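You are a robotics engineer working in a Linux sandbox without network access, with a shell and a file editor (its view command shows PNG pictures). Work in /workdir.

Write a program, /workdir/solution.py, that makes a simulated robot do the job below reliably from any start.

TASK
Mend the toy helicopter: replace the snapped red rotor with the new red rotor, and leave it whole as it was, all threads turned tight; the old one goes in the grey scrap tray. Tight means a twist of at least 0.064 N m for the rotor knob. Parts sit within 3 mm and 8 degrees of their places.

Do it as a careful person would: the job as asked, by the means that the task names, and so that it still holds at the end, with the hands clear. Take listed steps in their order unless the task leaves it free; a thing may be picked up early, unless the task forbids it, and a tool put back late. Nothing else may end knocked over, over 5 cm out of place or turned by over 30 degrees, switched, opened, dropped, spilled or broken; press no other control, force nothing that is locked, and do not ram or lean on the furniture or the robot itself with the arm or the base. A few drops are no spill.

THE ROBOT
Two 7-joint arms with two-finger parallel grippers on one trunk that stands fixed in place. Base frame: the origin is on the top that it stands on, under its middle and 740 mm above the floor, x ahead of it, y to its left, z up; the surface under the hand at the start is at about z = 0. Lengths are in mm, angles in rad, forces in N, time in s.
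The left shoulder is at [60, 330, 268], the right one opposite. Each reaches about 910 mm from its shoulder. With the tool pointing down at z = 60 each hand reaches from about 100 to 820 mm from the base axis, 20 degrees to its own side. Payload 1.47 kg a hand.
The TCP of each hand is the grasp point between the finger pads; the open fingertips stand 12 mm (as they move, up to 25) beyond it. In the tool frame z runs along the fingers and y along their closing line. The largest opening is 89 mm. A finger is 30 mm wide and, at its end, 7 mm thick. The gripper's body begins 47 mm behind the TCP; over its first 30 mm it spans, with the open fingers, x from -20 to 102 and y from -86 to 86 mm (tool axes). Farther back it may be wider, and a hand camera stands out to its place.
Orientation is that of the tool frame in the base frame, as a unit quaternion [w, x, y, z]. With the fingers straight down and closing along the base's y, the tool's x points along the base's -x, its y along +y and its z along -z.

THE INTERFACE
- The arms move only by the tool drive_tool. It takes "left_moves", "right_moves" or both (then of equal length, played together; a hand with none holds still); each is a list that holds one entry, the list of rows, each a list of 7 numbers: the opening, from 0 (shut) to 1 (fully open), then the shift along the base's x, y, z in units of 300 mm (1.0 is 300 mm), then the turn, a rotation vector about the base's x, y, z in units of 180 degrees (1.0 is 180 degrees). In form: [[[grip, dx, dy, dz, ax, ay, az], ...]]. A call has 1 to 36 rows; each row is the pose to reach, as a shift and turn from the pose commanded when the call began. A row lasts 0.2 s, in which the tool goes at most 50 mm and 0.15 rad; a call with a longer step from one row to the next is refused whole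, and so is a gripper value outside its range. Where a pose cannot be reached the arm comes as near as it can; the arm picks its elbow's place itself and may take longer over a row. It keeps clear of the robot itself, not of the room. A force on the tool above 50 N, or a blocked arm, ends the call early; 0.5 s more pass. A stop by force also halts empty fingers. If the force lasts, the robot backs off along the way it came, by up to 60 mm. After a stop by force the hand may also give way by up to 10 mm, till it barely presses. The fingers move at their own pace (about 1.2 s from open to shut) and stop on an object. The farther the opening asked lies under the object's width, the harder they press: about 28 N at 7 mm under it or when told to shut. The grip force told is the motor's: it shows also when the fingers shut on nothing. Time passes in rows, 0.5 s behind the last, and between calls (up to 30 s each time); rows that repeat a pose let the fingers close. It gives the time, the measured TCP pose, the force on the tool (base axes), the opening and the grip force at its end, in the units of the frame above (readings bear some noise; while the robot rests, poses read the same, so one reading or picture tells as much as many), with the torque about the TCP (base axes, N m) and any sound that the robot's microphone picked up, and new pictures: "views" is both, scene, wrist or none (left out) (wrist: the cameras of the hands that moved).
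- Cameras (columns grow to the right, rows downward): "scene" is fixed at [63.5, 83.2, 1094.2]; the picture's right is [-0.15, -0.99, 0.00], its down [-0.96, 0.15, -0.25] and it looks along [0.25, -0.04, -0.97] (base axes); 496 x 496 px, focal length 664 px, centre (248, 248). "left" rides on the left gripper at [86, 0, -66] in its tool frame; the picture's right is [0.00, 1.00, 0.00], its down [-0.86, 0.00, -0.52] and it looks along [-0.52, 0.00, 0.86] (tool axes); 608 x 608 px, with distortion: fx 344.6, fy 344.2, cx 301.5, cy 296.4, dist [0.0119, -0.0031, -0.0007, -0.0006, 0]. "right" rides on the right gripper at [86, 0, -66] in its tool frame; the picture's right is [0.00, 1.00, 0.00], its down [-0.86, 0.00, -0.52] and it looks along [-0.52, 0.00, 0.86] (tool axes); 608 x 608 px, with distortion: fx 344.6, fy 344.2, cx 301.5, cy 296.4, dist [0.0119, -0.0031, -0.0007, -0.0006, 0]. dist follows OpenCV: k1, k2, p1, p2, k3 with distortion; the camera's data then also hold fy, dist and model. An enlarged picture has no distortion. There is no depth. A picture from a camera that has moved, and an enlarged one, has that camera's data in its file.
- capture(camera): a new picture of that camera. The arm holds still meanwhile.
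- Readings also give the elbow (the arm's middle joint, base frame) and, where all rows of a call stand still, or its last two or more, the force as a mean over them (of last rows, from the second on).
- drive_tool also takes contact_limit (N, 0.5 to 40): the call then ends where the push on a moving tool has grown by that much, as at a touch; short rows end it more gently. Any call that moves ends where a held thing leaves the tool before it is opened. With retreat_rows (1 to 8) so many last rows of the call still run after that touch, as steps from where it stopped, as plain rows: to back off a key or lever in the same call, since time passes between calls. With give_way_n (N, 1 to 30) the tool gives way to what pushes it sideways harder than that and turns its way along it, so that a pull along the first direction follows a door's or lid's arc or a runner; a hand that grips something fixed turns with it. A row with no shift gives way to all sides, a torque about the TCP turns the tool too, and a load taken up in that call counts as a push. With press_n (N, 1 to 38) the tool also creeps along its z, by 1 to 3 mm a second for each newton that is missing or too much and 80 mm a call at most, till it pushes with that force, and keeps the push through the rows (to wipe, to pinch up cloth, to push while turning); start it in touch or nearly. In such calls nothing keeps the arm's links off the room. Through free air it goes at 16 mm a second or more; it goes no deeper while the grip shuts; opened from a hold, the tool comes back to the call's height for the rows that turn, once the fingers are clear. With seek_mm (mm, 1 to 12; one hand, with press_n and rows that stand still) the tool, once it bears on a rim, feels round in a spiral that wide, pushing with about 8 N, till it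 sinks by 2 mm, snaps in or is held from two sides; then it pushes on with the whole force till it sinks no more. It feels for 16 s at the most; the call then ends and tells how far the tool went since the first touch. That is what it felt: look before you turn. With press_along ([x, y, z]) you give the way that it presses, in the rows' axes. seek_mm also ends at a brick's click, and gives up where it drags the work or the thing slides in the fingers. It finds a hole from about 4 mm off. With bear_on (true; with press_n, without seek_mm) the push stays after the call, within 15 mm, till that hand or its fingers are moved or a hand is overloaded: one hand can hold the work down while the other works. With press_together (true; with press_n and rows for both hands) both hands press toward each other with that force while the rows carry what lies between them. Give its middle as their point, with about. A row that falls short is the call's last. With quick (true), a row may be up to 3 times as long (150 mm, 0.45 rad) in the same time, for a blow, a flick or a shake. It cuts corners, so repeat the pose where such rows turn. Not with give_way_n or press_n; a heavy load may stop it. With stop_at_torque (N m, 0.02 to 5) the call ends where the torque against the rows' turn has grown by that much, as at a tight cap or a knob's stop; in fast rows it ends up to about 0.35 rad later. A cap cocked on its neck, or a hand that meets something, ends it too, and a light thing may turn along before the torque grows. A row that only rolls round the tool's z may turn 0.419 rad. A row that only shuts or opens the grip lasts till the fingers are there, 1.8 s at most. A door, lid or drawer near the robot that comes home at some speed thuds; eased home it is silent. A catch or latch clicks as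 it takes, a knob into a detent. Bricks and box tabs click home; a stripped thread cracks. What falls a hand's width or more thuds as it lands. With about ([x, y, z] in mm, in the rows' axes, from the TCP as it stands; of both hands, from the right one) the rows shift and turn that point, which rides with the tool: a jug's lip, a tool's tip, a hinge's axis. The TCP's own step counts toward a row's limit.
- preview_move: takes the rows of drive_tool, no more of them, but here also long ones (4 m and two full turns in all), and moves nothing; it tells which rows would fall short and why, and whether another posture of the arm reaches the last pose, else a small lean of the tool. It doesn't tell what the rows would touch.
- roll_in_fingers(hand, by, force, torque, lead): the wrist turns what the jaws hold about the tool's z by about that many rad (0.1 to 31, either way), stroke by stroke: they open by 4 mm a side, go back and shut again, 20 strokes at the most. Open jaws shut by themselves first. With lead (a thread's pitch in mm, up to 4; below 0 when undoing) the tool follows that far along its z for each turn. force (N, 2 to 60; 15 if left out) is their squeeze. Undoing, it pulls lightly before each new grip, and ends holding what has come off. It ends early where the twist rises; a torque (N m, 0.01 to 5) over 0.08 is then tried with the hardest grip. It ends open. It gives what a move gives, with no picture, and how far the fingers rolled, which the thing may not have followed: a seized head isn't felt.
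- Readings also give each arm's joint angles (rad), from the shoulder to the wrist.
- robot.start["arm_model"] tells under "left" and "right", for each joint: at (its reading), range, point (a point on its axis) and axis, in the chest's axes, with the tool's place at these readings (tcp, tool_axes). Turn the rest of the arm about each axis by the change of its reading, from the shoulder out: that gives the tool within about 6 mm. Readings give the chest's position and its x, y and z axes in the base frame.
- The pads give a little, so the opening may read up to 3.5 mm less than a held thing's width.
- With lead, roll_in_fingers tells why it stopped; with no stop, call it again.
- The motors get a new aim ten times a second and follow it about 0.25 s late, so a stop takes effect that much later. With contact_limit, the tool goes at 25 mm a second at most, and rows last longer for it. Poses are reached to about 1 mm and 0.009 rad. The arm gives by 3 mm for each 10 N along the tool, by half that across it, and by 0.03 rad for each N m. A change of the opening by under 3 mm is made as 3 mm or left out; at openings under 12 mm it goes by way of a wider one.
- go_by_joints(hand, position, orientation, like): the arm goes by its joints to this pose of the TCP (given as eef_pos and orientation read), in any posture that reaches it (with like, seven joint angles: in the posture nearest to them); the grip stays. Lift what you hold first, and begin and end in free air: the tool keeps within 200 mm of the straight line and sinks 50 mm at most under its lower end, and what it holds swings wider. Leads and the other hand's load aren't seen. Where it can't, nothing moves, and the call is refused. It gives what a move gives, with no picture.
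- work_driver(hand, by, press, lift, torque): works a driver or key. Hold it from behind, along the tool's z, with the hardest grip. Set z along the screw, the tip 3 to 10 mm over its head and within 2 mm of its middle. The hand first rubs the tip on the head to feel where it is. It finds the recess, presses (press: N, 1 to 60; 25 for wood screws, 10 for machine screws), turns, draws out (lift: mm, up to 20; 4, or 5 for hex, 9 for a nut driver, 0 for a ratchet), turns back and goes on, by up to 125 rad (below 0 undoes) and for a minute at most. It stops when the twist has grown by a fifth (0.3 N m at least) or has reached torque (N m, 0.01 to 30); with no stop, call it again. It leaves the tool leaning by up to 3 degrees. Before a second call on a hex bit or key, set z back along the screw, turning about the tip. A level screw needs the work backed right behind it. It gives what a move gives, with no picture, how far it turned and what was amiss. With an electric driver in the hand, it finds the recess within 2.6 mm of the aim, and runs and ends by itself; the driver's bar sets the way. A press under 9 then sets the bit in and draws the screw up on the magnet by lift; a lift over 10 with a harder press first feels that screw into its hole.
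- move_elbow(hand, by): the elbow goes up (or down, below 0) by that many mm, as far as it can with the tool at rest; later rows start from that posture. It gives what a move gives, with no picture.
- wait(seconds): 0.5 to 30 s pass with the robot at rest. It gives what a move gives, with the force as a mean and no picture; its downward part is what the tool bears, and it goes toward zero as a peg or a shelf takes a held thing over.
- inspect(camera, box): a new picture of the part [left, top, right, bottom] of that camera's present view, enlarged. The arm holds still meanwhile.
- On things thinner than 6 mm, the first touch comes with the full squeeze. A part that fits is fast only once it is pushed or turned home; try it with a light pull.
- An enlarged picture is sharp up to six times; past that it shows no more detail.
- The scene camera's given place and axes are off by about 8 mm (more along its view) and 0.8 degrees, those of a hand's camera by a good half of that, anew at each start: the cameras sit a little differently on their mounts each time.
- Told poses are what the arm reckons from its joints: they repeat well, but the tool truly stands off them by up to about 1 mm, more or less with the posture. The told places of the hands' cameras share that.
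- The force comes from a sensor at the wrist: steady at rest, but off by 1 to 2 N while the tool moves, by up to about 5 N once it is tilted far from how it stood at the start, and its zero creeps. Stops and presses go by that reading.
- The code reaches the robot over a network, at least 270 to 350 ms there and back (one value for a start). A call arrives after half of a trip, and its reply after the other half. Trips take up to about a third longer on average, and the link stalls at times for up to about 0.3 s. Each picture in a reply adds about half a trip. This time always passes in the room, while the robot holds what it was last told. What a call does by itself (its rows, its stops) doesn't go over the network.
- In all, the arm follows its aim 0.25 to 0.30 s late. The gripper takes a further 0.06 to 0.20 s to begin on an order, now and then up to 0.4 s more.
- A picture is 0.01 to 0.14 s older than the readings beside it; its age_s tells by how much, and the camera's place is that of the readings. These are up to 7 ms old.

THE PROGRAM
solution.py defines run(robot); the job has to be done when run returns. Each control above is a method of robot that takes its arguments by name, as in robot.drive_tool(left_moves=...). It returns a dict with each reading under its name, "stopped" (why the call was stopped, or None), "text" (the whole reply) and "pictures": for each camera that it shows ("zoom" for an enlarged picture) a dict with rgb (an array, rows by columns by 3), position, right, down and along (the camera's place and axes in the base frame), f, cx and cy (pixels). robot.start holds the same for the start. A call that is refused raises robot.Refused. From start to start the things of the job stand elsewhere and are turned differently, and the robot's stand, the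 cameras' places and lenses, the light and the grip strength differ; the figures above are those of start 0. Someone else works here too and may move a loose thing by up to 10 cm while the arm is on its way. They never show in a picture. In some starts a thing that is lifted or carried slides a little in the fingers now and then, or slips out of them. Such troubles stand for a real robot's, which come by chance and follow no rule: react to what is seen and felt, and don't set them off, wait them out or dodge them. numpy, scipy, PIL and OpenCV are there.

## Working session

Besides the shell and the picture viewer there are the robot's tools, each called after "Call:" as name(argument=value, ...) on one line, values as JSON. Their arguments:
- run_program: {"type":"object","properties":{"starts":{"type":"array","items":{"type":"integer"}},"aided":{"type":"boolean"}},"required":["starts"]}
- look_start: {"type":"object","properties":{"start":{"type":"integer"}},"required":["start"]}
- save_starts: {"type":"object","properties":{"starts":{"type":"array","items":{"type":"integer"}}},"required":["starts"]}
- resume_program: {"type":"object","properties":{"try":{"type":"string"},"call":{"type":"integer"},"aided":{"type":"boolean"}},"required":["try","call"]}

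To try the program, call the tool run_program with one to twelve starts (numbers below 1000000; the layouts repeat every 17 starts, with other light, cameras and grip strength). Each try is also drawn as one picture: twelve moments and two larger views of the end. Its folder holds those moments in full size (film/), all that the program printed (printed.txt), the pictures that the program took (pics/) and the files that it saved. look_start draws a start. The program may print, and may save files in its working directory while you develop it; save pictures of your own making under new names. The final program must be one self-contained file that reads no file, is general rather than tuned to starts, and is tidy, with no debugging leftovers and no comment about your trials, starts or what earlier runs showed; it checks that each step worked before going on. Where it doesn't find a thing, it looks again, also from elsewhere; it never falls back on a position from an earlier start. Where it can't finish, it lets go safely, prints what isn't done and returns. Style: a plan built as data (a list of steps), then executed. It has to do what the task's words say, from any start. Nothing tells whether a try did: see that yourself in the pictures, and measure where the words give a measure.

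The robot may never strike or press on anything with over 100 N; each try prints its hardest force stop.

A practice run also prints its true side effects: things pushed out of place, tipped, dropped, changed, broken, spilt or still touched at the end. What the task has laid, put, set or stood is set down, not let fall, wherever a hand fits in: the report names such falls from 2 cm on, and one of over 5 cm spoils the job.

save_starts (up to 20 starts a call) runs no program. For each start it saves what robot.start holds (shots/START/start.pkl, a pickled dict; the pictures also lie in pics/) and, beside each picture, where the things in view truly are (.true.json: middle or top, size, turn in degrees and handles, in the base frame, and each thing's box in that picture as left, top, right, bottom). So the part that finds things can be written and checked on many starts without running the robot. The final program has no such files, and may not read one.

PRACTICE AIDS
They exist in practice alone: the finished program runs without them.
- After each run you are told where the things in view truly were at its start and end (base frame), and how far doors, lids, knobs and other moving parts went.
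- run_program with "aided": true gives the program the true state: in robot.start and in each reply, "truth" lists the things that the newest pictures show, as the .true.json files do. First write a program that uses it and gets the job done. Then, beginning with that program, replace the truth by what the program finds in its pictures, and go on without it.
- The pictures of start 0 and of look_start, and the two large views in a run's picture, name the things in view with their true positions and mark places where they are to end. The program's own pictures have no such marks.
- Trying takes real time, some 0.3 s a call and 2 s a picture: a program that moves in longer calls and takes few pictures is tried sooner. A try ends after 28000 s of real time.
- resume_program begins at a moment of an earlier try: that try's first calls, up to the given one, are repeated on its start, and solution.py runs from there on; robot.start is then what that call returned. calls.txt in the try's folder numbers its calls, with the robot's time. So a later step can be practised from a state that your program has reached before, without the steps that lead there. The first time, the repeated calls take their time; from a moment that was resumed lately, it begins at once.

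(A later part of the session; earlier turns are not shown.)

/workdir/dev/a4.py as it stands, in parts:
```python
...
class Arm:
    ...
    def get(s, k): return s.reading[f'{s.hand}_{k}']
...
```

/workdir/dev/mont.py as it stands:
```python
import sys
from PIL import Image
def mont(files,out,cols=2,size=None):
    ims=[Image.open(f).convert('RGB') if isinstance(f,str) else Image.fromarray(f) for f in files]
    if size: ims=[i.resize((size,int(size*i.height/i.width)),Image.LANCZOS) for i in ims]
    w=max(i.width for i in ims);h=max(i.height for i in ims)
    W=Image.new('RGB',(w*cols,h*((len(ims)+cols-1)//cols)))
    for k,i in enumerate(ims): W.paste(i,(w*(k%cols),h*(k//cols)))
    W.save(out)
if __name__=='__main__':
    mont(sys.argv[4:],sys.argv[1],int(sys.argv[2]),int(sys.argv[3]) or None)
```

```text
tighten 40 t 82.4 [201.5, 63.0, 138.4] cmd [199.  61. 129.] yaw -25 F [0.9, -1.7, 17.6] T [-0.09, -0.05, 0.0] w 27.2 27.7 []
tighten 25 t 83.9 [201.4, 62.9, 138.3] cmd [199.  61. 129.] yaw -40 F [-1.3, -1.9, 17.6] T [-0.06, 0.02, 0.0] w 27.2 28.1 []
tighten 15 t 85.4 [201.4, 62.9, 138.2] cmd [199.  61. 129.] yaw -50 F [-1.7, -2.2, 17.7] T [-0.07, 0.07, 0.07] w 27.2 27.7 []
tighten 5 t 86.8 [201.4, 63.1, 137.7] cmd [199.  61. 129.] yaw -60 F [-0.8, -1.6, 17.3] T [-0.07, 0.02, 0.1] w 27.5 27.9 []
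tighten -5 t 88.3 [201.2, 63.0, 137.0] cmd [199.  61. 129.] yaw -70 F [0.2, -0.7, 14.8] T [-0.03, 0.01, 0.17] w 27.5 28.1 []
tighten -15 t 89.8 [200.8, 63.4, 137.0] cmd [199.  61. 129.] yaw -80 F [0.5, -0.3, 15.1] T [-0.07, 0.01, 0.2] w 27.5 27.6 []
     [('rotor knob', [200.0, 64.0, 118.0], -152.0, 0), ('toy helicopter', [233.0, 81.0, 61.0], -152.0, 0), ('yellow rotor', [200.0, 64.0, 103.0], -43.0, 0), ('snapped red rotor', [210.0, 75.0, 73.0], -131.0, 0)]
     [('rotor knob', [199.0, 61.0, 119.0], -153.0, 0), ('toy helicopter', [232.0, 78.0, 61.0], -153.0, 0), ('yellow rotor', [199.0, 61.0, 103.0], -44.0, 0), ('snapped red rotor', [209.0, 73.0, 73.0], -132.0, 0)]

start 3: the program ran to its end; ended at 96 s after 60 calls; force stops 0; side effects: none; picture: runs/014_start3/film.png
truly, at the start (base frame, mm): toy helicopter middle [229.0, 95.0, 61.0], turned -97.0 degrees; new red rotor middle [309.0, -196.0, 11.0], turned -88.0 degrees; rotor spacer middle [225.0, 58.0, 88.0], turned -97.0 degrees; yellow rotor middle [225.0, 58.0, 103.0], turned 11.0 degrees; rotor knob middle [225.0, 58.0, 119.0], turned -97.0 degrees; snapped red rotor middle [221.0, 73.0, 73.0], turned -77.0 degrees; heli tray left top [277.0, 375.0, 4.0], turned -56.0 degrees; helicopter leaflet middle [552.0, -195.0, 133.0], turned -99.0 degrees; grey scrap tray middle [277.0, 375.0, 10.0], turned -56.0 degrees; teal painting t-shirt middle [513.0, 221.0, 37.0], its own corners (two of the hem, then the upper outer ends) [[433.0, 222.0, 2.0], [507.0, 232.0, 1.0], [562.0, 127.0, 1.0], [459.0, 304.0, 1.0]], the middle of its top edge [597.0, 207.0, 5.0], 19% lying open; cream spares tray middle [309.0, -196.0, 7.0], turned -88.0 degrees
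truly, at the end (base frame, mm): toy helicopter middle [242.0, 91.0, 61.0], turned -118.0 degrees; new red rotor middle [309.0, -196.0, 11.0], turned -88.0 degrees; rotor spacer middle [225.0, 58.0, 88.0], turned -116.0 degrees; yellow rotor middle [225.0, 58.0, 103.0], turned -8.0 degrees; rotor knob middle [225.0, 58.0, 119.0], turned -118.0 degrees; snapped red rotor middle [227.0, 73.0, 73.0], turned -96.0 degrees; heli tray left top [277.0, 375.0, 4.0], turned -56.0 degrees; cream spares tray middle [309.0, -196.0, 7.0], turned -88.0 degrees; grey scrap tray middle [277.0, 375.0, 10.0], turned -56.0 degrees; teal painting t-shirt middle [513.0, 221.0, 37.0], its own corners (two of the hem, then the upper outer ends) [[433.0, 222.0, 2.0], [507.0, 232.0, 1.0], [562.0, 127.0, 1.0], [459.0, 304.0, 1.0]], the middle of its top edge [597.0, 207.0, 5.0], 19% lying open; helicopter leaflet middle [552.0, -195.0, 133.0], turned -99.0 degrees
5.0, 61.0], -97.0, 0), ('yellow rotor', [225.0, 58.0, 103.0], 11.0, 0), ('snapped red rotor', [221.0, 73.0, 73.0], -77.0, 0)]
shut t 69.9 [224.5, 57.3, 139.4] cmd [224.9  57.8 139.1] yaw -68 F [0.1, 0.1, 0.1] T [-0.04, -0.02, 0.01] w 27.7 27.9 []
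pressed t 72.0 [225.7, 60.3, 136.9] cmd [225.  58. 129.] yaw -68 F [-2.0, -1.8, 16.4] T [-0.07, 0.05, 0.14] w 27.7 27.5 []
loosen 5 t 73.5 [225.7, 60.4, 135.9] cmd [225.  58. 129.] yaw -63 F [-1.5, -1.6, 15.0] T [-0.01, 0.1, -0.09] w 27.1 27.9 []
loosen 10 t 75.0 [225.7, 60.5, 135.9] cmd [225.  58. 129.] yaw -58 F [-1.7, -1.6, 14.4] T [-0.04, 0.1, -0.12] w 27.1 27.9 []
loosen 15 t 76.5 [225.8, 60.4, 135.9] cmd [225.  58. 129.] yaw -53 F [-0.9, -1.3, 14.6] T [-0.12, 0.09, -0.1] w 27.1 27.5 []
loosen 25 t 77.9 [225.8, 60.5, 135.9] cmd [225.  58. 129.] yaw -43 F [-1.3, -2.1, 14.5] T [-0.09, 0.1, -0.06] w 27.1 28.1 []
loosen 40 t 79.4 [225.9, 60.5, 136.0] cmd [225.  58. 129.] yaw -28 F [-1.3, -0.3, 13.6] T [-0.1, 0.09, -0.02] w 27.1 27.7 []
loosen 60 t 80.9 [226.0, 60.6, 136.0] cmd [225.  58. 129.] yaw -8 F [-1.9, -0.8, 14.5] T [-0.11, 0.12, -0.01] w 27.1 27.7 []
     [('rotor knob', [226.0, 61.0, 119.0], -43.0, 0), ('toy helicopter', [231.0, 97.0, 61.0], -97.0, 0), ('yellow rotor', [226.0, 61.0, 103.0], 11.0, 0), ('snapped red rotor', [223.0, 76.0, 73.0], -77.0, 0)]
tighten 40 t 83.0 [226.0, 60.6, 135.9] cmd [225.  58. 129.] yaw -28 F [-1.3, -1.6, 14.1] T [-0.19, 0.08, 0.01] w 27.1 27.3 []
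tighten 25 t 84.4 [226.0, 60.6, 135.9] cmd [225.  58. 129.] yaw -43 F [-1.4, -1.7, 14.2] T [-0.18, 0.05, 0.05] w 27.1 28.1 []
tighten 15 t 86.0 [226.0, 60.6, 135.9] cmd [225.  58. 129.] yaw -53 F [-0.7, -1.2, 14.1] T [-0.19, 0.07, 0.1] w 27.1 27.7 []
tighten 5 t 87.5 [226.0, 60.6, 135.8] cmd [225.  58. 129.] yaw -63 F [-0.6, -1.1, 14.3] T [-0.16, 0.1, 0.11] w 27.1 27.8 []
tighten -5 t 89.0 [226.2, 60.5, 135.8] cmd [225.  58. 129.] yaw -73 F [-0.8, -1.5, 13.7] T [-0.04, 0.04, 0.12] w 27.1 27.5 []
tighten -15 t 90.5 [226.2, 60.6, 135.8] cmd [225.  58. 129.] yaw -83 F [-1.5, -0.2, 13.2] T [0.04, 0.02, 0.16] w 27.1 27.7 []
     [('rotor knob', [226.0, 61.0, 118.0], -117.0, 0), ('toy helicopter', [243.0, 94.0, 61.0], -117.0, 0), ('yellow rotor', [227.0, 60.0, 103.0], -8.0, 0), ('snapped red rotor', [228.0, 76.0, 73.0], -95.0, 0)]
     [('rotor knob', [225.0, 58.0, 119.0], -118.0, 0), ('toy helicopter', [242.0, 91.0, 61.0], -118.0, 0), ('yellow rotor', [225.0, 58.0, 103.0], -8.0, 0), ('snapped red rotor', [227.0, 73.0, 73.0], -96.0, 0)]

start 4: the program ran to its end; ended at 96 s after 60 calls; force stops 0; side effects: none; picture: runs/014_start4/film.png
truly, at the start (base frame, mm): toy helicopter middle [285.0, 151.0, 61.0], turned -141.0 degrees; new red rotor middle [363.0, -134.0, 11.0], turned -89.0 degrees; rotor spacer middle [256.0, 128.0, 88.0], turned -141.0 degrees; yellow rotor middle [256.0, 128.0, 103.0], turned -33.0 degrees; rotor knob middle [256.0, 128.0, 119.0], turned -141.0 degrees; snapped red rotor middle [264.0, 141.0, 73.0], turned -121.0 degrees; heli tray left top [344.0, 447.0, 4.0], turned -93.0 degrees; grey scrap tray middle [344.0, 447.0, 10.0], turned -93.0 degrees; helicopter leaflet middle [597.0, -65.0, 133.0], turned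 -86.0 degrees; teal painting t-shirt middle [563.0, 270.0, 37.0], its own corners (two of the hem, then the upper outer ends) [[483.0, 271.0, 2.0], [557.0, 282.0, 1.0], [612.0, 177.0, 1.0], [509.0, 353.0, 1.0]], the middle of its top edge [648.0, 257.0, 5.0], 19% lying open; cream spares tray middle [363.0, -134.0, 7.0], turned -89.0 degrees
truly, at the end (base frame, mm): toy helicopter middle [290.0, 143.0, 61.0], turned -155.0 degrees; new red rotor middle [363.0, -134.0, 11.0], turned -89.0 degrees; rotor spacer middle [256.0, 127.0, 88.0], turned -153.0 degrees; yellow rotor middle [256.0, 127.0, 103.0], turned -45.0 degrees; rotor knob middle [256.0, 128.0, 119.0], turned -155.0 degrees; snapped red rotor middle [267.0, 139.0, 73.0], turned -133.0 degrees; heli tray left top [344.0, 447.0, 4.0], turned -93.0 degrees; cream spares tray middle [363.0, -134.0, 7.0], turned -89.0 degrees; grey scrap tray middle [344.0, 447.0, 10.0], turned -93.0 degrees; teal painting t-shirt middle [563.0, 270.0, 37.0], its own corners (two of the hem, then the upper outer ends) [[483.0, 271.0, 2.0], [557.0, 282.0, 1.0], [612.0, 177.0, 1.0], [509.0, 353.0, 1.0]], the middle of its top edge [648.0, 257.0, 5.0], 19% lying open; helicopter leaflet middle [597.0, -65.0, 133.0], turned -86.0 degrees
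tor', [256.0, 128.0, 103.0], -33.0, 0), ('snapped red rotor', [264.0, 141.0, 73.0], -121.0, 0)]
shut t 69.1 [256.5, 128.0, 139.1] cmd [256.1 128.  139. ] yaw -68 F [0.1, -0.1, 0.1] T [0.01, 0.0, 0.0] w 27.6 26.1 []
pressed t 71.2 [257.3, 130.5, 139.1] cmd [256. 128. 129.] yaw -68 F [-1.7, -4.1, 16.5] T [-0.15, 0.11, 0.01] w 27.6 25.9 []
loosen 5 t 72.7 [257.8, 131.2, 139.0] cmd [256. 128. 129.] yaw -63 F [-0.2, -2.5, 15.9] T [-0.05, 0.11, -0.11] w 27.6 25.5 []
loosen 10 t 74.2 [257.9, 131.3, 139.0] cmd [256. 128. 129.] yaw -58 F [-0.2, -2.6, 15.7] T [-0.09, -0.03, -0.1] w 27.6 25.7 []
loosen 15 t 75.7 [257.9, 131.4, 139.0] cmd [256. 128. 129.] yaw -53 F [0.2, -2.2, 15.5] T [-0.08, 0.12, -0.08] w 27.6 25.9 []
loosen 25 t 77.2 [258.0, 131.5, 139.0] cmd [256. 128. 129.] yaw -43 F [0.0, -2.6, 15.7] T [-0.09, 0.03, -0.04] w 27.6 25.6 []
loosen 40 t 78.7 [258.0, 131.6, 139.0] cmd [256. 128. 129.] yaw -28 F [0.2, -2.5, 15.6] T [-0.12, 0.09, -0.01] w 27.6 26.3 []
loosen 60 t 80.2 [258.0, 131.7, 139.0] cmd [256. 128. 129.] yaw -8 F [0.3, -0.1, 14.9] T [-0.11, 0.06, -0.02] w 27.6 25.8 []
     [('rotor knob', [258.0, 132.0, 119.0], -81.0, 0), ('toy helicopter', [286.0, 156.0, 61.0], -139.0, 0), ('yellow rotor', [258.0, 132.0, 103.0], -31.0, 0), ('snapped red rotor', [265.0, 145.0, 73.0], -119.0, 0)]
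tighten 40 t 82.2 [258.0, 131.7, 138.9] cmd [256. 128. 129.] yaw -28 F [-0.4, -2.2, 15.4] T [-0.15, -0.01, 0.02] w 27.6 26.1 []
tighten 25 t 83.7 [257.9, 131.7, 138.9] cmd [256. 128. 129.] yaw -43 F [-0.6, -2.3, 15.6] T [-0.12, 0.02, 0.04] w 27.6 26.0 []
tighten 15 t 85.2 [257.8, 131.5, 138.8] cmd [256. 128. 129.] yaw -53 F [0.6, 0.0, 14.6] T [-0.14, 0.05, 0.08] w 27.6 25.4 []
tighten 5 t 86.7 [257.8, 131.6, 138.7] cmd [256. 128. 129.] yaw -63 F [0.2, -2.3, 15.7] T [-0.14, 0.03, 0.11] w 27.6 25.9 []
tighten -5 t 88.2 [257.4, 132.1, 138.5] cmd [256. 128. 129.] yaw -73 F [0.3, 1.0, 12.8] T [-0.04, -0.01, 0.16] w 27.6 26.3 []
tighten -15 t 89.7 [256.9, 131.6, 138.5] cmd [256. 128. 129.] yaw -83 F [0.6, 0.5, 12.8] T [-0.03, -0.02, 0.18] w 27.6 26.8 []
     [('rotor knob', [257.0, 132.0, 119.0], -154.0, 0), ('toy helicopter', [291.0, 148.0, 61.0], -154.0, 0), ('yellow rotor', [257.0, 132.0, 103.0], -45.0, 0), ('snapped red rotor', [268.0, 143.0, 73.0], -133.0, 0)]
     [('rotor knob', [256.0, 128.0, 119.0], -155.0, 0), ('toy helicopter', [290.0, 143.0, 61.0], -155.0, 0), ('yellow rotor', [256.0, 127.0, 103.0], -45.0, 0), ('snapped red rotor', [267.0, 139.0, 73.0], -133.0, 0)]

start 5: the program ran to its end; ended at 95 s after 60 calls; force stops 0; side effects: none; picture: runs/014_start5/film.png
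truly, at the start (base frame, mm): toy helicopter middle [195.0, 117.0, 61.0], turned -41.0 degrees; new red rotor middle [355.0, -229.0, 11.0], turned -74.0 degrees; yellow rotor middle [223.0, 93.0, 103.0], turned 67.0 degrees; rotor knob middle [223.0, 93.0, 119.0], turned -41.0 degrees; snapped red rotor middle [208.0, 98.0, 73.0], turned -21.0 degrees; heli tray left top [314.0, 368.0, 4.0], turned -80.0 degrees; helicopter leaflet middle [575.0, -166.0, 133.0], turned -89.0 degrees; teal painting t-shirt middle [563.0, 171.0, 37.0], its own corners (two of the hem, then the upper outer ends) [[483.0, 172.0, 2.0], [557.0, 182.0, 1.0], [612.0, 77.0, 1.0], [509.0, 254.0, 1.0]], the middle of its top edge [647.0, 157.0, 5.0], 19% lying open; grey scrap tray middle [314.0, 368.0, 10.0], turned -80.0 degrees; cream spares tray middle [355.0, -229.0, 7.0], turned -74.0 degrees
truly, at the end (base frame, mm): toy helicopter middle [198.0, 121.0, 61.0], turned -49.0 degrees; new red rotor middle [355.0, -229.0, 11.0], turned -74.0 degrees; rotor spacer middle [222.0, 93.0, 88.0], turned -48.0 degrees; yellow rotor middle [222.0, 93.0, 103.0], turned 60.0 degrees; rotor knob middle [222.0, 93.0, 119.0], turned -49.0 degrees; snapped red rotor middle [209.0, 100.0, 73.0], turned -28.0 degrees; heli tray left top [314.0, 368.0, 4.0], turned -80.0 degrees; grey scrap tray middle [314.0, 368.0, 10.0], turned -80.0 degrees; teal painting t-shirt middle [563.0, 171.0, 37.0], its own corners (two of the hem, then the upper outer ends) [[483.0, 172.0, 2.0], [557.0, 182.0, 1.0], [612.0, 77.0, 1.0], [509.0, 254.0, 1.0]], the middle of its top edge [647.0, 157.0, 5.0], 19% lying open; cream spares tray middle [355.0, -229.0, 7.0], turned -74.0 degrees; helicopter leaflet middle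 [575.0, -166.0, 133.0], turned -89.0 degrees
 117.0, 61.0], -41.0, 0), ('yellow rotor', [223.0, 93.0, 103.0], 67.0, 0), ('snapped red rotor', [208.0, 98.0, 73.0], -21.0, 0)]
shut t 69.0 [222.8, 92.4, 138.7] cmd [222.9  92.9 138.9] yaw -66 F [0.0, 0.3, 0.4] T [-0.03, -0.05, 0.0] w 27.6 23.9 []
pressed t 71.2 [223.6, 95.4, 138.2] cmd [223.  93. 129.] yaw -66 F [-2.2, -4.7, 19.6] T [-0.15, 0.06, -0.01] w 27.6 23.7 []
loosen 5 t 72.7 [224.5, 95.8, 138.0] cmd [223.  93. 129.] yaw -61 F [-1.6, -2.9, 17.6] T [-0.12, 0.06, -0.12] w 27.6 24.2 []
loosen 10 t 74.2 [224.7, 96.0, 137.9] cmd [223.  93. 129.] yaw -56 F [-1.7, -3.4, 18.1] T [-0.05, 0.06, -0.08] w 27.6 24.0 []
loosen 15 t 75.7 [224.6, 96.0, 137.8] cmd [223.  93. 129.] yaw -51 F [-0.1, -2.7, 17.2] T [-0.11, 0.0, -0.08] w 27.6 24.3 []
loosen 25 t 77.2 [224.6, 96.2, 137.8] cmd [223.  93. 129.] yaw -41 F [0.2, -3.0, 17.8] T [-0.11, 0.03, -0.04] w 27.6 24.2 []
loosen 40 t 78.9 [224.6, 96.3, 137.7] cmd [223.  93. 129.] yaw -26 F [0.6, -2.7, 17.5] T [-0.1, 0.02, 0.01] w 27.6 24.5 []
loosen 60 t 80.4 [224.5, 96.5, 137.6] cmd [223.  93. 129.] yaw -6 F [0.5, -2.0, 16.0] T [-0.13, 0.01, 0.0] w 27.6 24.1 []
     [('rotor knob', [225.0, 96.0, 119.0], 19.0, 0), ('toy helicopter', [196.0, 120.0, 61.0], -39.0, 0), ('yellow rotor', [224.0, 96.0, 103.0], 69.0, 0), ('snapped red rotor', [210.0, 101.0, 73.0], -19.0, 0)]
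tighten 40 t 82.5 [224.5, 96.4, 137.5] cmd [223.  93. 129.] yaw -26 F [0.2, -1.5, 15.0] T [-0.13, -0.07, 0.02] w 27.6 23.9 []
tighten 25 t 84.0 [224.4, 96.5, 137.4] cmd [223.  93. 129.] yaw -41 F [0.6, -1.6, 15.1] T [-0.11, 0.03, 0.03] w 27.6 23.7 []
tighten 15 t 85.5 [224.4, 96.5, 137.3] cmd [223.  93. 129.] yaw -51 F [0.3, -1.1, 14.9] T [-0.12, -0.03, 0.07] w 27.6 23.4 []
tighten 5 t 87.0 [224.4, 96.5, 137.1] cmd [223.  93. 129.] yaw -61 F [-1.0, -1.8, 14.9] T [-0.08, 0.01, 0.09] w 27.6 24.1 []
tighten -5 t 88.5 [224.6, 96.5, 136.1] cmd [223.  93. 129.] yaw -71 F [1.2, -0.6, 12.6] T [-0.05, 0.01, 0.11] w 27.3 24.1 []
tighten -15 t 90.1 [224.6, 96.2, 136.0] cmd [223.  93. 129.] yaw -81 F [0.2, 0.8, 11.6] T [-0.07, 0.02, 0.17] w 27.3 24.1 []
     [('rotor knob', [225.0, 96.0, 119.0], -49.0, 0), ('toy helicopter', [200.0, 124.0, 61.0], -48.0, 0), ('yellow rotor', [225.0, 96.0, 103.0], 60.0, 0), ('snapped red rotor', [211.0, 103.0, 73.0], -28.0, 0)]
     [('rotor knob', [222.0, 93.0, 119.0], -49.0, 0), ('toy helicopter', [198.0, 121.0, 61.0], -49.0, 0), ('yellow rotor', [222.0, 93.0, 103.0], 60.0, 0), ('snapped red rotor', [209.0, 100.0, 73.0], -28.0, 0)]

start 6: the program ran to its end; ended at 95 s after 60 calls; force stops 0; side effects: none; picture: runs/014_start6/film.png
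truly, at the start (base frame, mm): toy helicopter middle [262.0, 129.0, 61.0], turned -94.0 degrees; new red rotor middle [248.0, -143.0, 11.0], turned -90.0 degrees; rotor spacer middle [259.0, 93.0, 88.0], turned -94.0 degrees; yellow rotor middle [259.0, 93.0, 103.0], turned 14.0 degrees; rotor knob middle [259.0, 93.0, 119.0], turned -94.0 degrees; snapped red rotor middle [255.0, 107.0, 73.0], turned -74.0 degrees; heli tray left top [269.0, 405.0, 4.0], turned -101.0 degrees; helicopter leaflet middle [496.0, -155.0, 133.0], turned -87.0 degrees; teal painting t-shirt middle [463.0, 270.0, 37.0], its own corners (two of the hem, then the upper outer ends) [[383.0, 271.0, 2.0], [457.0, 282.0, 1.0], [512.0, 177.0, 1.0], [409.0, 353.0, 1.0]], the middle of its top edge [548.0, 257.0, 5.0], 19% lying open; cream spares tray middle [248.0, -143.0, 7.0], turned -90.0 degrees; grey scrap tray middle [269.0, 405.0, 10.0], turned -101.0 degrees
truly, at the end (base frame, mm): toy helicopter middle [272.0, 128.0, 61.0], turned -110.0 degrees; new red rotor middle [248.0, -143.0, 11.0], turned -90.0 degrees; rotor spacer middle [259.0, 93.0, 88.0], turned -109.0 degrees; yellow rotor middle [259.0, 93.0, 103.0], turned -1.0 degrees; rotor knob middle [259.0, 93.0, 119.0], turned -110.0 degrees; snapped red rotor middle [259.0, 108.0, 73.0], turned -89.0 degrees; heli tray left top [269.0, 405.0, 4.0], turned -101.0 degrees; cream spares tray middle [248.0, -143.0, 7.0], turned -90.0 degrees; teal painting t-shirt middle [463.0, 270.0, 37.0], its own corners (two of the hem, then the upper outer ends) [[383.0, 271.0, 2.0], [457.0, 282.0, 1.0], [512.0, 177.0, 1.0], [409.0, 353.0, 1.0]], the middle of its top edge [548.0, 257.0, 5.0], 19% lying open; helicopter leaflet middle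 [496.0, -155.0, 133.0], turned -87.0 degrees; grey scrap tray middle [269.0, 405.0, 10.0], turned -101.0 degrees
.0, 61.0], -94.0, 0), ('yellow rotor', [259.0, 93.0, 103.0], 14.0, 0), ('snapped red rotor', [255.0, 107.0, 73.0], -74.0, 0)]
shut t 69.6 [259.4, 92.8, 138.9] cmd [259.1  93.  139. ] yaw -70 F [-0.2, -0.6, 0.8] T [0.07, 0.0, 0.0] w 27.6 28.0 []
pressed t 71.7 [260.5, 95.0, 139.1] cmd [259.  93. 129.] yaw -70 F [-2.0, -4.9, 16.8] T [0.01, 0.12, 0.02] w 27.6 28.0 []
loosen 5 t 73.2 [261.0, 95.9, 138.9] cmd [259.  93. 129.] yaw -65 F [0.7, -1.5, 15.2] T [0.04, 0.02, -0.12] w 27.6 27.8 []
loosen 10 t 74.8 [261.0, 95.9, 138.8] cmd [259.  93. 129.] yaw -60 F [0.3, -1.7, 15.7] T [0.01, -0.07, -0.11] w 27.6 27.8 []
loosen 15 t 76.2 [260.9, 95.9, 138.8] cmd [259.  93. 129.] yaw -55 F [0.2, -1.8, 15.5] T [0.04, 0.01, -0.09] w 27.6 28.1 []
loosen 25 t 77.8 [260.9, 95.9, 138.8] cmd [259.  93. 129.] yaw -45 F [0.7, -2.1, 15.2] T [0.04, 0.09, -0.05] w 27.6 27.8 []
loosen 40 t 79.3 [260.9, 95.9, 138.8] cmd [259.  93. 129.] yaw -30 F [-1.9, -3.4, 16.8] T [-0.04, 0.05, -0.02] w 27.6 27.8 []
loosen 60 t 80.8 [260.8, 95.8, 138.8] cmd [259.  93. 129.] yaw -10 F [-2.0, -3.6, 17.2] T [-0.08, 0.04, -0.02] w 27.6 28.1 []
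     [('rotor knob', [262.0, 96.0, 119.0], -36.0, 0), ('toy helicopter', [264.0, 133.0, 60.0], -93.0, 0), ('yellow rotor', [262.0, 96.0, 103.0], 15.0, 0), ('snapped red rotor', [257.0, 111.0, 73.0], -73.0, 0)]
tighten 40 t 82.8 [261.0, 96.0, 138.7] cmd [259.  93. 129.] yaw -30 F [-2.0, -3.3, 16.5] T [-0.02, -0.06, 0.0] w 27.6 27.8 []
tighten 25 t 84.3 [261.1, 96.1, 138.7] cmd [259.  93. 129.] yaw -45 F [-0.3, -0.7, 15.4] T [-0.03, 0.0, 0.04] w 27.6 27.9 []
tighten 15 t 85.8 [261.0, 96.2, 138.7] cmd [259.  93. 129.] yaw -55 F [-0.3, -1.6, 15.0] T [0.06, 0.06, 0.08] w 27.6 27.6 []
tighten 5 t 87.3 [261.0, 96.2, 138.6] cmd [259.  93. 129.] yaw -65 F [1.0, -2.0, 15.2] T [0.07, 0.05, 0.11] w 27.6 27.9 []
tighten -5 t 88.8 [260.7, 96.8, 138.2] cmd [259.  93. 129.] yaw -75 F [-0.1, -1.3, 15.2] T [0.05, 0.0, 0.19] w 27.6 27.6 []
tighten -15 t 90.3 [260.7, 96.9, 138.2] cmd [259.  93. 129.] yaw -85 F [-0.3, -1.0, 15.1] T [-0.02, -0.03, 0.19] w 27.6 27.8 []
     [('rotor knob', [261.0, 97.0, 118.0], -110.0, 0), ('toy helicopter', [273.0, 132.0, 61.0], -110.0, 0), ('yellow rotor', [261.0, 97.0, 103.0], -1.0, 0), ('snapped red rotor', [261.0, 112.0, 73.0], -89.0, 0)]
     [('rotor knob', [259.0, 93.0, 119.0], -110.0, 0), ('toy helicopter', [272.0, 128.0, 61.0], -110.0, 0), ('yellow rotor', [259.0, 93.0, 103.0], -1.0, 0), ('snapped red rotor', [259.0, 108.0, 73.0], -89.0, 0)]

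start 7: the program ran to its end; ended at 93 s after 60 calls; force stops 0; side effects: none; picture: runs/014_start7/film.png
truly, at the start (base frame, mm): toy helicopter middle [204.0, -175.0, 61.0], turned -107.0 degrees; new red rotor middle [236.0, -415.0, 11.0], turned -112.0 degrees; rotor spacer middle [194.0, -210.0, 88.0], turned -107.0 degrees; yellow rotor middle [194.0, -210.0, 103.0], turned 1.0 degrees; rotor knob middle [194.0, -210.0, 119.0], turned -107.0 degrees; snapped red rotor middle [193.0, -195.0, 73.0], turned -87.0 degrees; heli tray left top [199.0, 146.0, 4.0], turned -78.0 degrees; helicopter leaflet middle [503.0, -425.0, 133.0], turned -90.0 degrees; cream spares tray middle [236.0, -415.0, 7.0], turned -112.0 degrees; teal painting t-shirt middle [463.0, -30.0, 37.0], its own corners (two of the hem, then the upper outer ends) [[383.0, -29.0, 2.0], [457.0, -18.0, 1.0], [512.0, -123.0, 1.0], [409.0, 53.0, 1.0]], the middle of its top edge [547.0, -43.0, 5.0], 19% lying open; grey scrap tray middle [199.0, 146.0, 10.0], turned -78.0 degrees
truly, at the end (base frame, mm): toy helicopter middle [207.0, -175.0, 61.0], turned -111.0 degrees; new red rotor middle [236.0, -415.0, 11.0], turned -112.0 degrees; rotor spacer middle [194.0, -210.0, 88.0], turned -110.0 degrees; yellow rotor middle [194.0, -210.0, 103.0], turned -2.0 degrees; rotor knob middle [194.0, -210.0, 119.0], turned -111.0 degrees; snapped red rotor middle [194.0, -194.0, 73.0], turned -90.0 degrees; heli tray left top [199.0, 146.0, 4.0], turned -78.0 degrees; cream spares tray middle [236.0, -415.0, 7.0], turned -112.0 degrees; teal painting t-shirt middle [463.0, -30.0, 37.0], its own corners (two of the hem, then the upper outer ends) [[383.0, -29.0,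 2.0], [457.0, -18.0, 1.0], [512.0, -123.0, 1.0], [409.0, 53.0, 1.0]], the middle of its top edge [547.0, -43.0, 5.0], 19% lying open; grey scrap tray middle [199.0, 146.0, 10.0], turned -78.0 degrees; helicopter leaflet middle [503.0, -425.0, 133.0], turned -90.0 degrees
 something, up to 20 N', 'hardest press of base, trunk or arm so far: 38 N', 'stops so far: 2']
loosen 60 t 78.5 [195.7, -207.7, 136.7] cmd [ 194. -210.  129.] yaw -33 F [1.0, -2.3, 16.4] T [-0.09, -0.01, -0.01] w 28.1 28.3 ['the left forearm leant on something, up to 21 N', 'hardest press of base, trunk or arm so far: 38 N', 'stops so far: 2']
     [('rotor knob', [196.0, -208.0, 119.0], -46.0, 0), ('toy helicopter', [205.0, -172.0, 61.0], -105.0, 0), ('yellow rotor', [196.0, -208.0, 103.0], 3.0, 0), ('snapped red rotor', [194.0, -192.0, 73.0], -85.0, 0)]
tighten 40 t 80.5 [195.6, -207.7, 136.6] cmd [ 194. -210.  129.] yaw -53 F [0.3, -2.5, 16.6] T [-0.08, 0.01, 0.01] w 28.1 27.9 ['the left forearm leant on something, up to 17 N', 'hardest press of base, trunk or arm so far: 38 N', 'stops so far: 2']
tighten 25 t 81.9 [195.5, -207.8, 136.5] cmd [ 194. -210.  129.] yaw -68 F [-1.8, -0.4, 14.4] T [-0.03, -0.01, 0.03] w 28.1 27.7 ['the left forearm leant on something, up to 19 N', 'hardest press of base, trunk or arm so far: 38 N', 'stops so far: 2']
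tighten 15 t 83.4 [195.4, -207.7, 136.4] cmd [ 194. -210.  129.] yaw -78 F [-0.7, -0.7, 14.6] T [0.01, 0.01, 0.07] w 28.1 27.9 ['the left forearm leant on something, up to 16 N', 'hardest press of base, trunk or arm so far: 38 N', 'stops so far: 2']
tighten 5 t 84.9 [195.3, -207.7, 136.3] cmd [ 194. -210.  129.] yaw -88 F [0.0, -0.3, 15.1] T [-0.06, 0.05, 0.09] w 27.7 27.5 ['the left forearm leant on something, up to 18 N', 'hardest press of base, trunk or arm so far: 38 N', 'stops so far: 2']
tighten -5 t 86.3 [195.6, -207.7, 135.5] cmd [ 194. -210.  129.] yaw -98 F [-0.2, 0.9, 13.1] T [0.0, 0.09, 0.12] w 27.7 27.6 ['the left forearm leant on something, up to 19 N', 'hardest press of base, trunk or arm so far: 38 N', 'stops so far: 2']
tighten -15 t 87.8 [194.9, -208.2, 134.5] cmd [ 194. -210.  129.] yaw -108 F [1.0, -0.7, 11.2] T [-0.05, 0.01, 0.11] w 27.7 27.7 ['the left forearm leant on something, up to 17 N', 'hardest press of base, trunk or arm so far: 38 N', 'stops so far: 2']
     [('rotor knob', [195.0, -208.0, 119.0], -111.0, 0), ('toy helicopter', [208.0, -173.0, 61.0], -110.0, 0), ('yellow rotor', [195.0, -208.0, 103.0], -1.0, 0), ('snapped red rotor', [195.0, -193.0, 73.0], -89.0, 0)]
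     [('rotor knob', [194.0, -210.0, 119.0], -111.0, 0), ('toy helicopter', [207.0, -175.0, 61.0], -111.0, 0), ('yellow rotor', [194.0, -210.0, 103.0], -2.0, 0), ('snapped red rotor', [194.0, -194.0, 73.0], -90.0, 0)]

start 8: the program ran to its end; ended at 92 s after 60 calls; force stops 0; side effects: none; picture: runs/014_start8/film.png
truly, at the start (base frame, mm): toy helicopter middle [187.0, 13.0, 61.0], turned -122.0 degrees; new red rotor middle [279.0, -242.0, 11.0], turned -99.0 degrees; rotor spacer middle [168.0, -19.0, 88.0], turned -122.0 degrees; yellow rotor middle [168.0, -19.0, 103.0], turned -14.0 degrees; rotor knob middle [168.0, -19.0, 119.0], turned -122.0 degrees; snapped red rotor middle [171.0, -4.0, 73.0], turned -102.0 degrees; heli tray left top [298.0, 309.0, 4.0], turned -76.0 degrees; teal painting t-shirt middle [513.0, 120.0, 37.0], its own corners (two of the hem, then the upper outer ends) [[433.0, 121.0, 2.0], [507.0, 132.0, 1.0], [562.0, 27.0, 1.0], [459.0, 203.0, 1.0]], the middle of its top edge [597.0, 107.0, 5.0], 19% lying open; helicopter leaflet middle [538.0, -215.0, 133.0], turned -83.0 degrees; grey scrap tray middle [298.0, 309.0, 10.0], turned -76.0 degrees; cream spares tray middle [279.0, -242.0, 7.0], turned -99.0 degrees
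truly, at the end (base frame, mm): toy helicopter middle [199.0, 0.0, 61.0], turned -148.0 degrees; new red rotor middle [279.0, -242.0, 11.0], turned -99.0 degrees; rotor spacer middle [168.0, -19.0, 88.0], turned -148.0 degrees; yellow rotor middle [168.0, -19.0, 103.0], turned -40.0 degrees; rotor knob middle [168.0, -19.0, 119.0], turned -148.0 degrees; snapped red rotor middle [177.0, -7.0, 73.0], turned -127.0 degrees; heli tray left top [298.0, 309.0, 4.0], turned -76.0 degrees; cream spares tray middle [279.0, -242.0, 7.0], turned -99.0 degrees; grey scrap tray middle [298.0, 309.0, 10.0], turned -76.0 degrees; teal painting t-shirt middle [513.0, 120.0, 37.0], its own corners (two of the hem, then the upper outer ends) [[433.0, 121.0, 2.0], [507.0, 132.0, 1.0], [562.0, 27.0, 1.0], [459.0, 203.0, 1.0]], the middle of its top edge [597.0, 107.0, 5.0], 19% lying open; helicopter leaflet middle [538.0, -215.0, 133.0], turned -83.0 degrees
0), ('yellow rotor', [168.0, -19.0, 103.0], -14.0, 0), ('snapped red rotor', [171.0, -4.0, 73.0], -102.0, 0)]
shut t 67.1 [167.9, -19.3, 139.3] cmd [168.  -19.1 139. ] yaw -64 F [-0.1, 0.0, 0.1] T [-0.02, -0.03, 0.0] w 28.1 28.2 []
pressed t 69.1 [168.6, -16.8, 136.1] cmd [168. -19. 129.] yaw -64 F [-2.4, -3.1, 16.3] T [-0.09, 0.04, 0.03] w 28.1 28.0 []
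loosen 5 t 70.6 [168.9, -16.5, 135.1] cmd [168. -19. 129.] yaw -59 F [-1.7, -2.1, 14.3] T [-0.05, 0.05, -0.09] w 27.7 27.9 []
loosen 10 t 72.0 [169.0, -16.4, 134.0] cmd [168. -19. 129.] yaw -54 F [-1.7, -0.9, 11.7] T [-0.01, 0.02, -0.1] w 27.7 27.5 []
loosen 15 t 73.5 [169.0, -16.5, 133.5] cmd [168. -19. 129.] yaw -49 F [-0.6, 0.1, 8.7] T [-0.06, 0.04, -0.06] w 27.7 28.3 []
loosen 25 t 74.9 [169.1, -16.7, 133.5] cmd [168. -19. 129.] yaw -39 F [-0.1, -1.4, 11.3] T [0.0, 0.01, -0.11] w 27.7 28.1 []
loosen 40 t 76.3 [168.6, -16.5, 133.5] cmd [168. -19. 129.] yaw -24 F [-0.4, -1.5, 11.0] T [0.01, 0.05, -0.06] w 27.7 27.9 []
loosen 60 t 77.8 [168.6, -16.6, 133.6] cmd [168. -19. 129.] yaw -4 F [-1.1, -1.6, 10.7] T [-0.03, 0.05, -0.03] w 27.7 27.9 []
     [('rotor knob', [169.0, -17.0, 119.0], -73.0, 0), ('toy helicopter', [185.0, 16.0, 61.0], -117.0, 0), ('yellow rotor', [169.0, -17.0, 103.0], -9.0, 0), ('snapped red rotor', [171.0, -1.0, 73.0], -97.0, 0)]
tighten 40 t 79.7 [168.7, -16.5, 133.5] cmd [168. -19. 129.] yaw -24 F [-1.2, -1.1, 11.0] T [-0.03, -0.02, 0.01] w 27.7 27.9 []
tighten 25 t 81.1 [168.7, -16.4, 133.5] cmd [168. -19. 129.] yaw -39 F [-0.3, 0.4, 8.3] T [-0.07, 0.01, 0.02] w 27.7 27.8 []
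tighten 15 t 82.5 [168.9, -16.7, 133.5] cmd [168. -19. 129.] yaw -49 F [-0.4, 0.2, 8.5] T [-0.08, 0.03, 0.1] w 27.7 27.6 []
tighten 5 t 84.0 [168.8, -17.0, 133.6] cmd [168. -19. 129.] yaw -59 F [-0.7, 0.3, 8.7] T [-0.05, 0.02, 0.08] w 27.7 27.9 []
tighten -5 t 85.4 [169.1, -17.4, 133.6] cmd [168. -19. 129.] yaw -69 F [-0.3, -0.2, 8.6] T [-0.09, 0.01, 0.09] w 27.7 28.2 []
tighten -15 t 86.8 [168.4, -16.6, 133.6] cmd [168. -19. 129.] yaw -79 F [-0.5, 0.1, 8.4] T [-0.05, 0.05, 0.08] w 27.7 28.5 []
     [('rotor knob', [168.0, -17.0, 119.0], -148.0, 0), ('toy helicopter', [200.0, 3.0, 61.0], -148.0, 0), ('yellow rotor', [168.0, -17.0, 103.0], -40.0, 0), ('snapped red rotor', [178.0, -5.0, 73.0], -127.0, 0)]
     [('rotor knob', [168.0, -19.0, 119.0], -148.0, 0), ('toy helicopter', [199.0, 0.0, 61.0], -148.0, 0), ('yellow rotor', [168.0, -19.0, 103.0], -40.0, 0), ('snapped red rotor', [177.0, -7.0, 73.0], -127.0, 0)]
```

```bash
ls /workdir/runs
```

```text
002_start1
003_start16
004_start16
005_start16
006_start16
007_start16
008_start16
009_start16
010_start16
011_start16
012_start16
013_start16
014_start0
014_start1
014_start2
014_start3
014_start4
014_start5
014_start6
014_start7
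014_start8
```

```bash
cd /workdir; head -c 3500 runs/014_start7/printed.txt; echo; for i in 0 1 2 3 4 5 6 8; do echo == $i; grep -a '!!!' runs/014_start$i/printed.txt | cut -c1-500; grep -a 'leant\|touch' runs/014_start$i/printed.txt | head -2| cut -c1-300; done
```

```text
!!! off [ -18.4 -255.4   21. ] 0.316, 1.449, 2.621] | right_elbow: [-14.0, -198.2, 524.0] | left joints allow a turn about the tool's z of: [3.316, -5.585] | the left forearm leant on something, up to 17 N | chest position: [-0.0, -0.1, 268.1] | chest axes: [[1.0, 0.0, 0.0], [0.0, 1.0, 0.0001], [0.0, -0.0001, 1.0]] | stops so far: 1 | stopped in row 12 (left hand): the arm was blocked; the commanded pose is now the measured one [0.536, -0.529, 0.007, 2.122, 0.005, 1.548, -1.18]
!!! off [ -18.1 -255.9   22.6] t_grip_width: 88.8 | right_gripper_force: 0.0 | right_joint angles: [0.019, -0.628, 0.105, 2.244, 0.058, 1.518, 0.105] | right_elbow: [-70.3, -326.8, 536.0] | left joints allow a turn about the tool's z of: [2.269, -3.665] | the left forearm leant on something, up to 5 N | chest position: [-0.0, -0.1, 268.1] | chest axes: [[1.0, -0.0001, 0.0], [0.0001, 1.0, 0.0], [0.0, 0.0, 1.0]] | stops so far: 1 [0.672, 0.051, 0.319, 1.571, -0.017, 1.522, -0.731]
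!!! off [ -13.2 -324.8   20.4] out the tool's z of: [3.316, -5.585] | the left forearm leant on something, up to 50 N | chest position: [-0.0, -0.1, 268.1] | chest axes: [[1.0, 0.0001, 0.0], [-0.0001, 1.0, 0.0003], [0.0, -0.0003, 1.0]] | hardest press of base, trunk or arm so far: 38 N | stops so far: 2 | stopped in row 7 (left hand): the arm was blocked (forearm on something outside); the commanded pose is now the measured one [0.529, -0.555, 0.047, 2.142, 0.026, 1.553, -1.157]
near t 52.5 [193.7, -210.2, 165.2] cmd [ 194. -210.  165.] yaw 167 F [-0.1, 0.2, 0.1] T [-0.03, -0.01, 0.0] w 41.9 0.1 ['the left forearm leant on something, up to 22 N', 'hardest press of base, trunk or arm so far: 38 N', 'stops so far: 2']
near t 57.7 [193.5, -209.9, 165.0] cmd [ 193.9 -210.   165. ] yaw 37 F [0.0, 0.2, 0.2] T [-0.03, 0.01, 0.0] w 41.9 0.0 ['the left forearm leant on something, up to 13 N', 'hardest press of base, trunk or arm so far: 38 N', 'stops so far: 2']
near t 63.0 [193.7, -209.8, 164.9] cmd [ 194. -210.  165.] yaw -93 F [0.1, 0.2, 0.2] T [-0.02, 0.03, 0.0] w 41.9 0.1 ['the left forearm leant on something, up to 16 N', 'hardest press of base, trunk or arm so far: 38 N', 'stops so far: 2']
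     [('rotor knob', [194.0, -210.0, 119.0], -107.0, 0), ('toy helicopter', [204.0, -175.0, 61.0], -107.0, 0), ('yellow rotor', [194.0, -210.0, 103.0], 1.0, 0), ('snapped red rotor', [193.0, -195.0, 73.0], -87.0, 0)]
shut t 67.3 [193.9, -210.6, 138.9] cmd [ 194.  -210.1  139. ] yaw -93 F [0.4, -0.1, 0.6] T [-0.02, 0.03, -0.01] w 28.1 27.7 ['the left forearm leant on something, up to 7 N', 'hardest press of base, trunk or arm so far: 38 N', 'stops so far: 2']
pressed t 69.7 [195.4, -208.3, 137.1] cmd [ 194. -210.  129.] yaw -93 F [-2.6, -1.9, 18.4] T [-0.04, 0.14, -0.06] w 28.1 28.1 ['the left forearm leant on something, up to 23 N', 'hardest press of base, trunk or arm so far: 38 N', 'stops so far: 2']
loosen 5 t 71.1 [195.7, -207.9, 136.8] cmd [ 194. -210.  129.] yaw -88 F [0.4, -3.4, 17.8] T [-0.08, 0.04, -0.11] w 28.1 28.2 ['the left forearm leant on something, up to 15 N', 'hardest press of base, trunk or arm so far: 38 N', 'stops so far: 2']
loosen 10 t 72.6 [195.7, -207.9, 136.7] cmd [ 194. -210.  129.] yaw -83 F [1.9, -1.6, 16.9] T [-0.09, 0.02, -0.11] w 28.1 28.3 ['the left forearm leant on something, up to 16 N', 'hardest press of base, trunk or arm so far: 38 N', 'stops so far: 2']
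loosen 15 t 74.1 [195.6, -207.8, 136.7] cmd [ 194. -210.  129.] yaw -78 F [1.4, -2.3, 16.9] T [-0.04, 0.07, -0.09]
== 0
== 1
== 2
== 3
== 4
== 5
== 6
== 8
```

View /workdir/runs/014_start7/film.png

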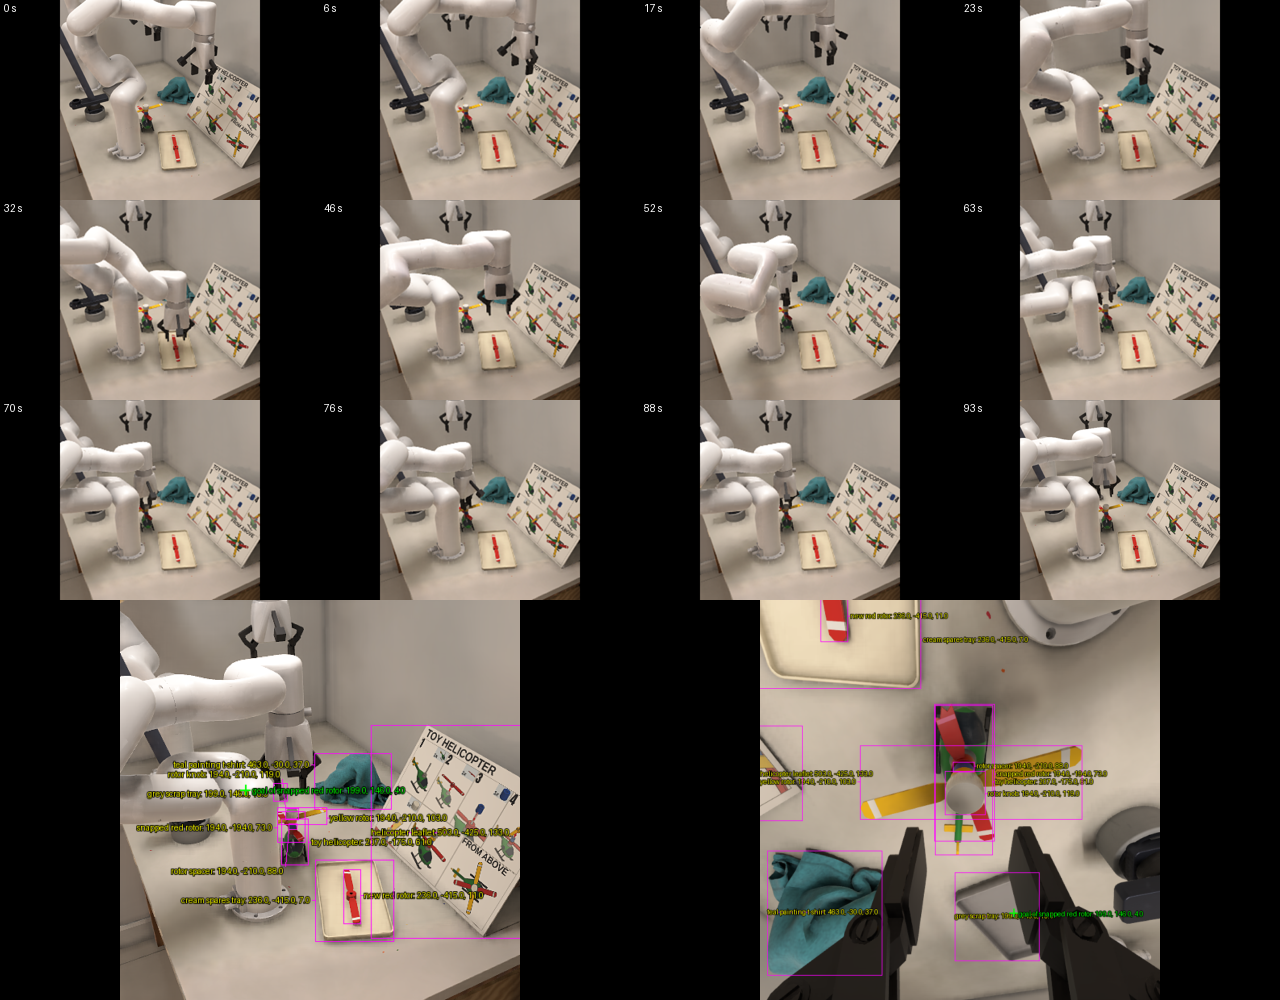

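```bash
cd /workdir/dev; cat > lg.py <<'E'
import pickle,numpy as np,cv2,glob,sys
from scipy.spatial.transform import Rotation as Rot
sys.path.insert(0,'/workdir/dev')
from mont import mont
np.set_printoptions(suppress=True,precision=3,linewidth=200)
def load(run,start='*'):
    d=glob.glob(f'/workdir/runs/{run:03d}_start{start}')[0]
    L=pickle.load(open(d+'/log.pkl','rb'))
    for name,k,r,tag in L:
        for c,p in r['pictures'].items():
            p['rgb']=cv2.imdecode(np.frombuffer(p.pop('png'),np.uint8),1)
    return L
def pics(L,tag=None):
    out=[];last=None
    for i,(name,k,r,t) in enumerate(L):
        if 'right_eef_pos' in r: last=r
        for c,p in r['pictures'].items():
            if name!='start' and (tag is None or t==tag): out.append(dict(p,cam=c,hand=k.get('camera'),tag=t,i=i,reading=last,truth={x['name']:x for x in r.get('truth',[])}))
    return out
E
python3 - <<'E'
from lg import *
L=load(14,7); P=pics(L,'survey')
print([p['reading'][p['hand']+'_eef_pos'] for p in P])
mont([p['rgb'] for p in L[0][2]['pictures'].values()]+[p['rgb'] for p in P][:3],'/tmp/a.png',3,600)
print(L[0][2]['text'])
E
```

```text
[[331.6, 164.6, 371.0], [350.0, -280.5, 350.1], [331.9, -75.9, 372.6], [349.9, -40.6, 349.7]]
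time: 0.0
left_eef_pos: [317.5, -44.4, 389.6]
left_orientation: [0.0, 0.0, 1.0, 0.0]
left_ft_force: [0.0, 0.0, 0.0]
left_ft_torque: [0.0, 0.0, 0.0]
left_grip_width: 88.8
left_gripper_force: 0.1
left_joint angles: [0.86, -0.061, 0.103, 1.644, 0.007, 1.557, -2.178]
left_elbow: [78.0, 300.0, 564.0]
right_eef_pos: [365.9, -389.6, 309.1]
right_orientation: [0.001, 0.003, 1.0, 0.002]
right_ft_force: [0.0, 0.0, 0.0]
right_ft_torque: [0.0, 0.0, 0.0]
right_grip_width: 88.8
right_gripper_force: 0.0
right_joint angles: [-0.89, -0.681, 0.504, 2.316, 0.316, 1.449, 2.621]
right_elbow: [-14.1, -198.0, 524.9]
chest position: [-0.0, -0.1, 268.1]
chest axes: [[1.0, -0.0004, 0.0], [0.0004, 1.0, 0.0], [0.0, 0.0, 1.0]]
```

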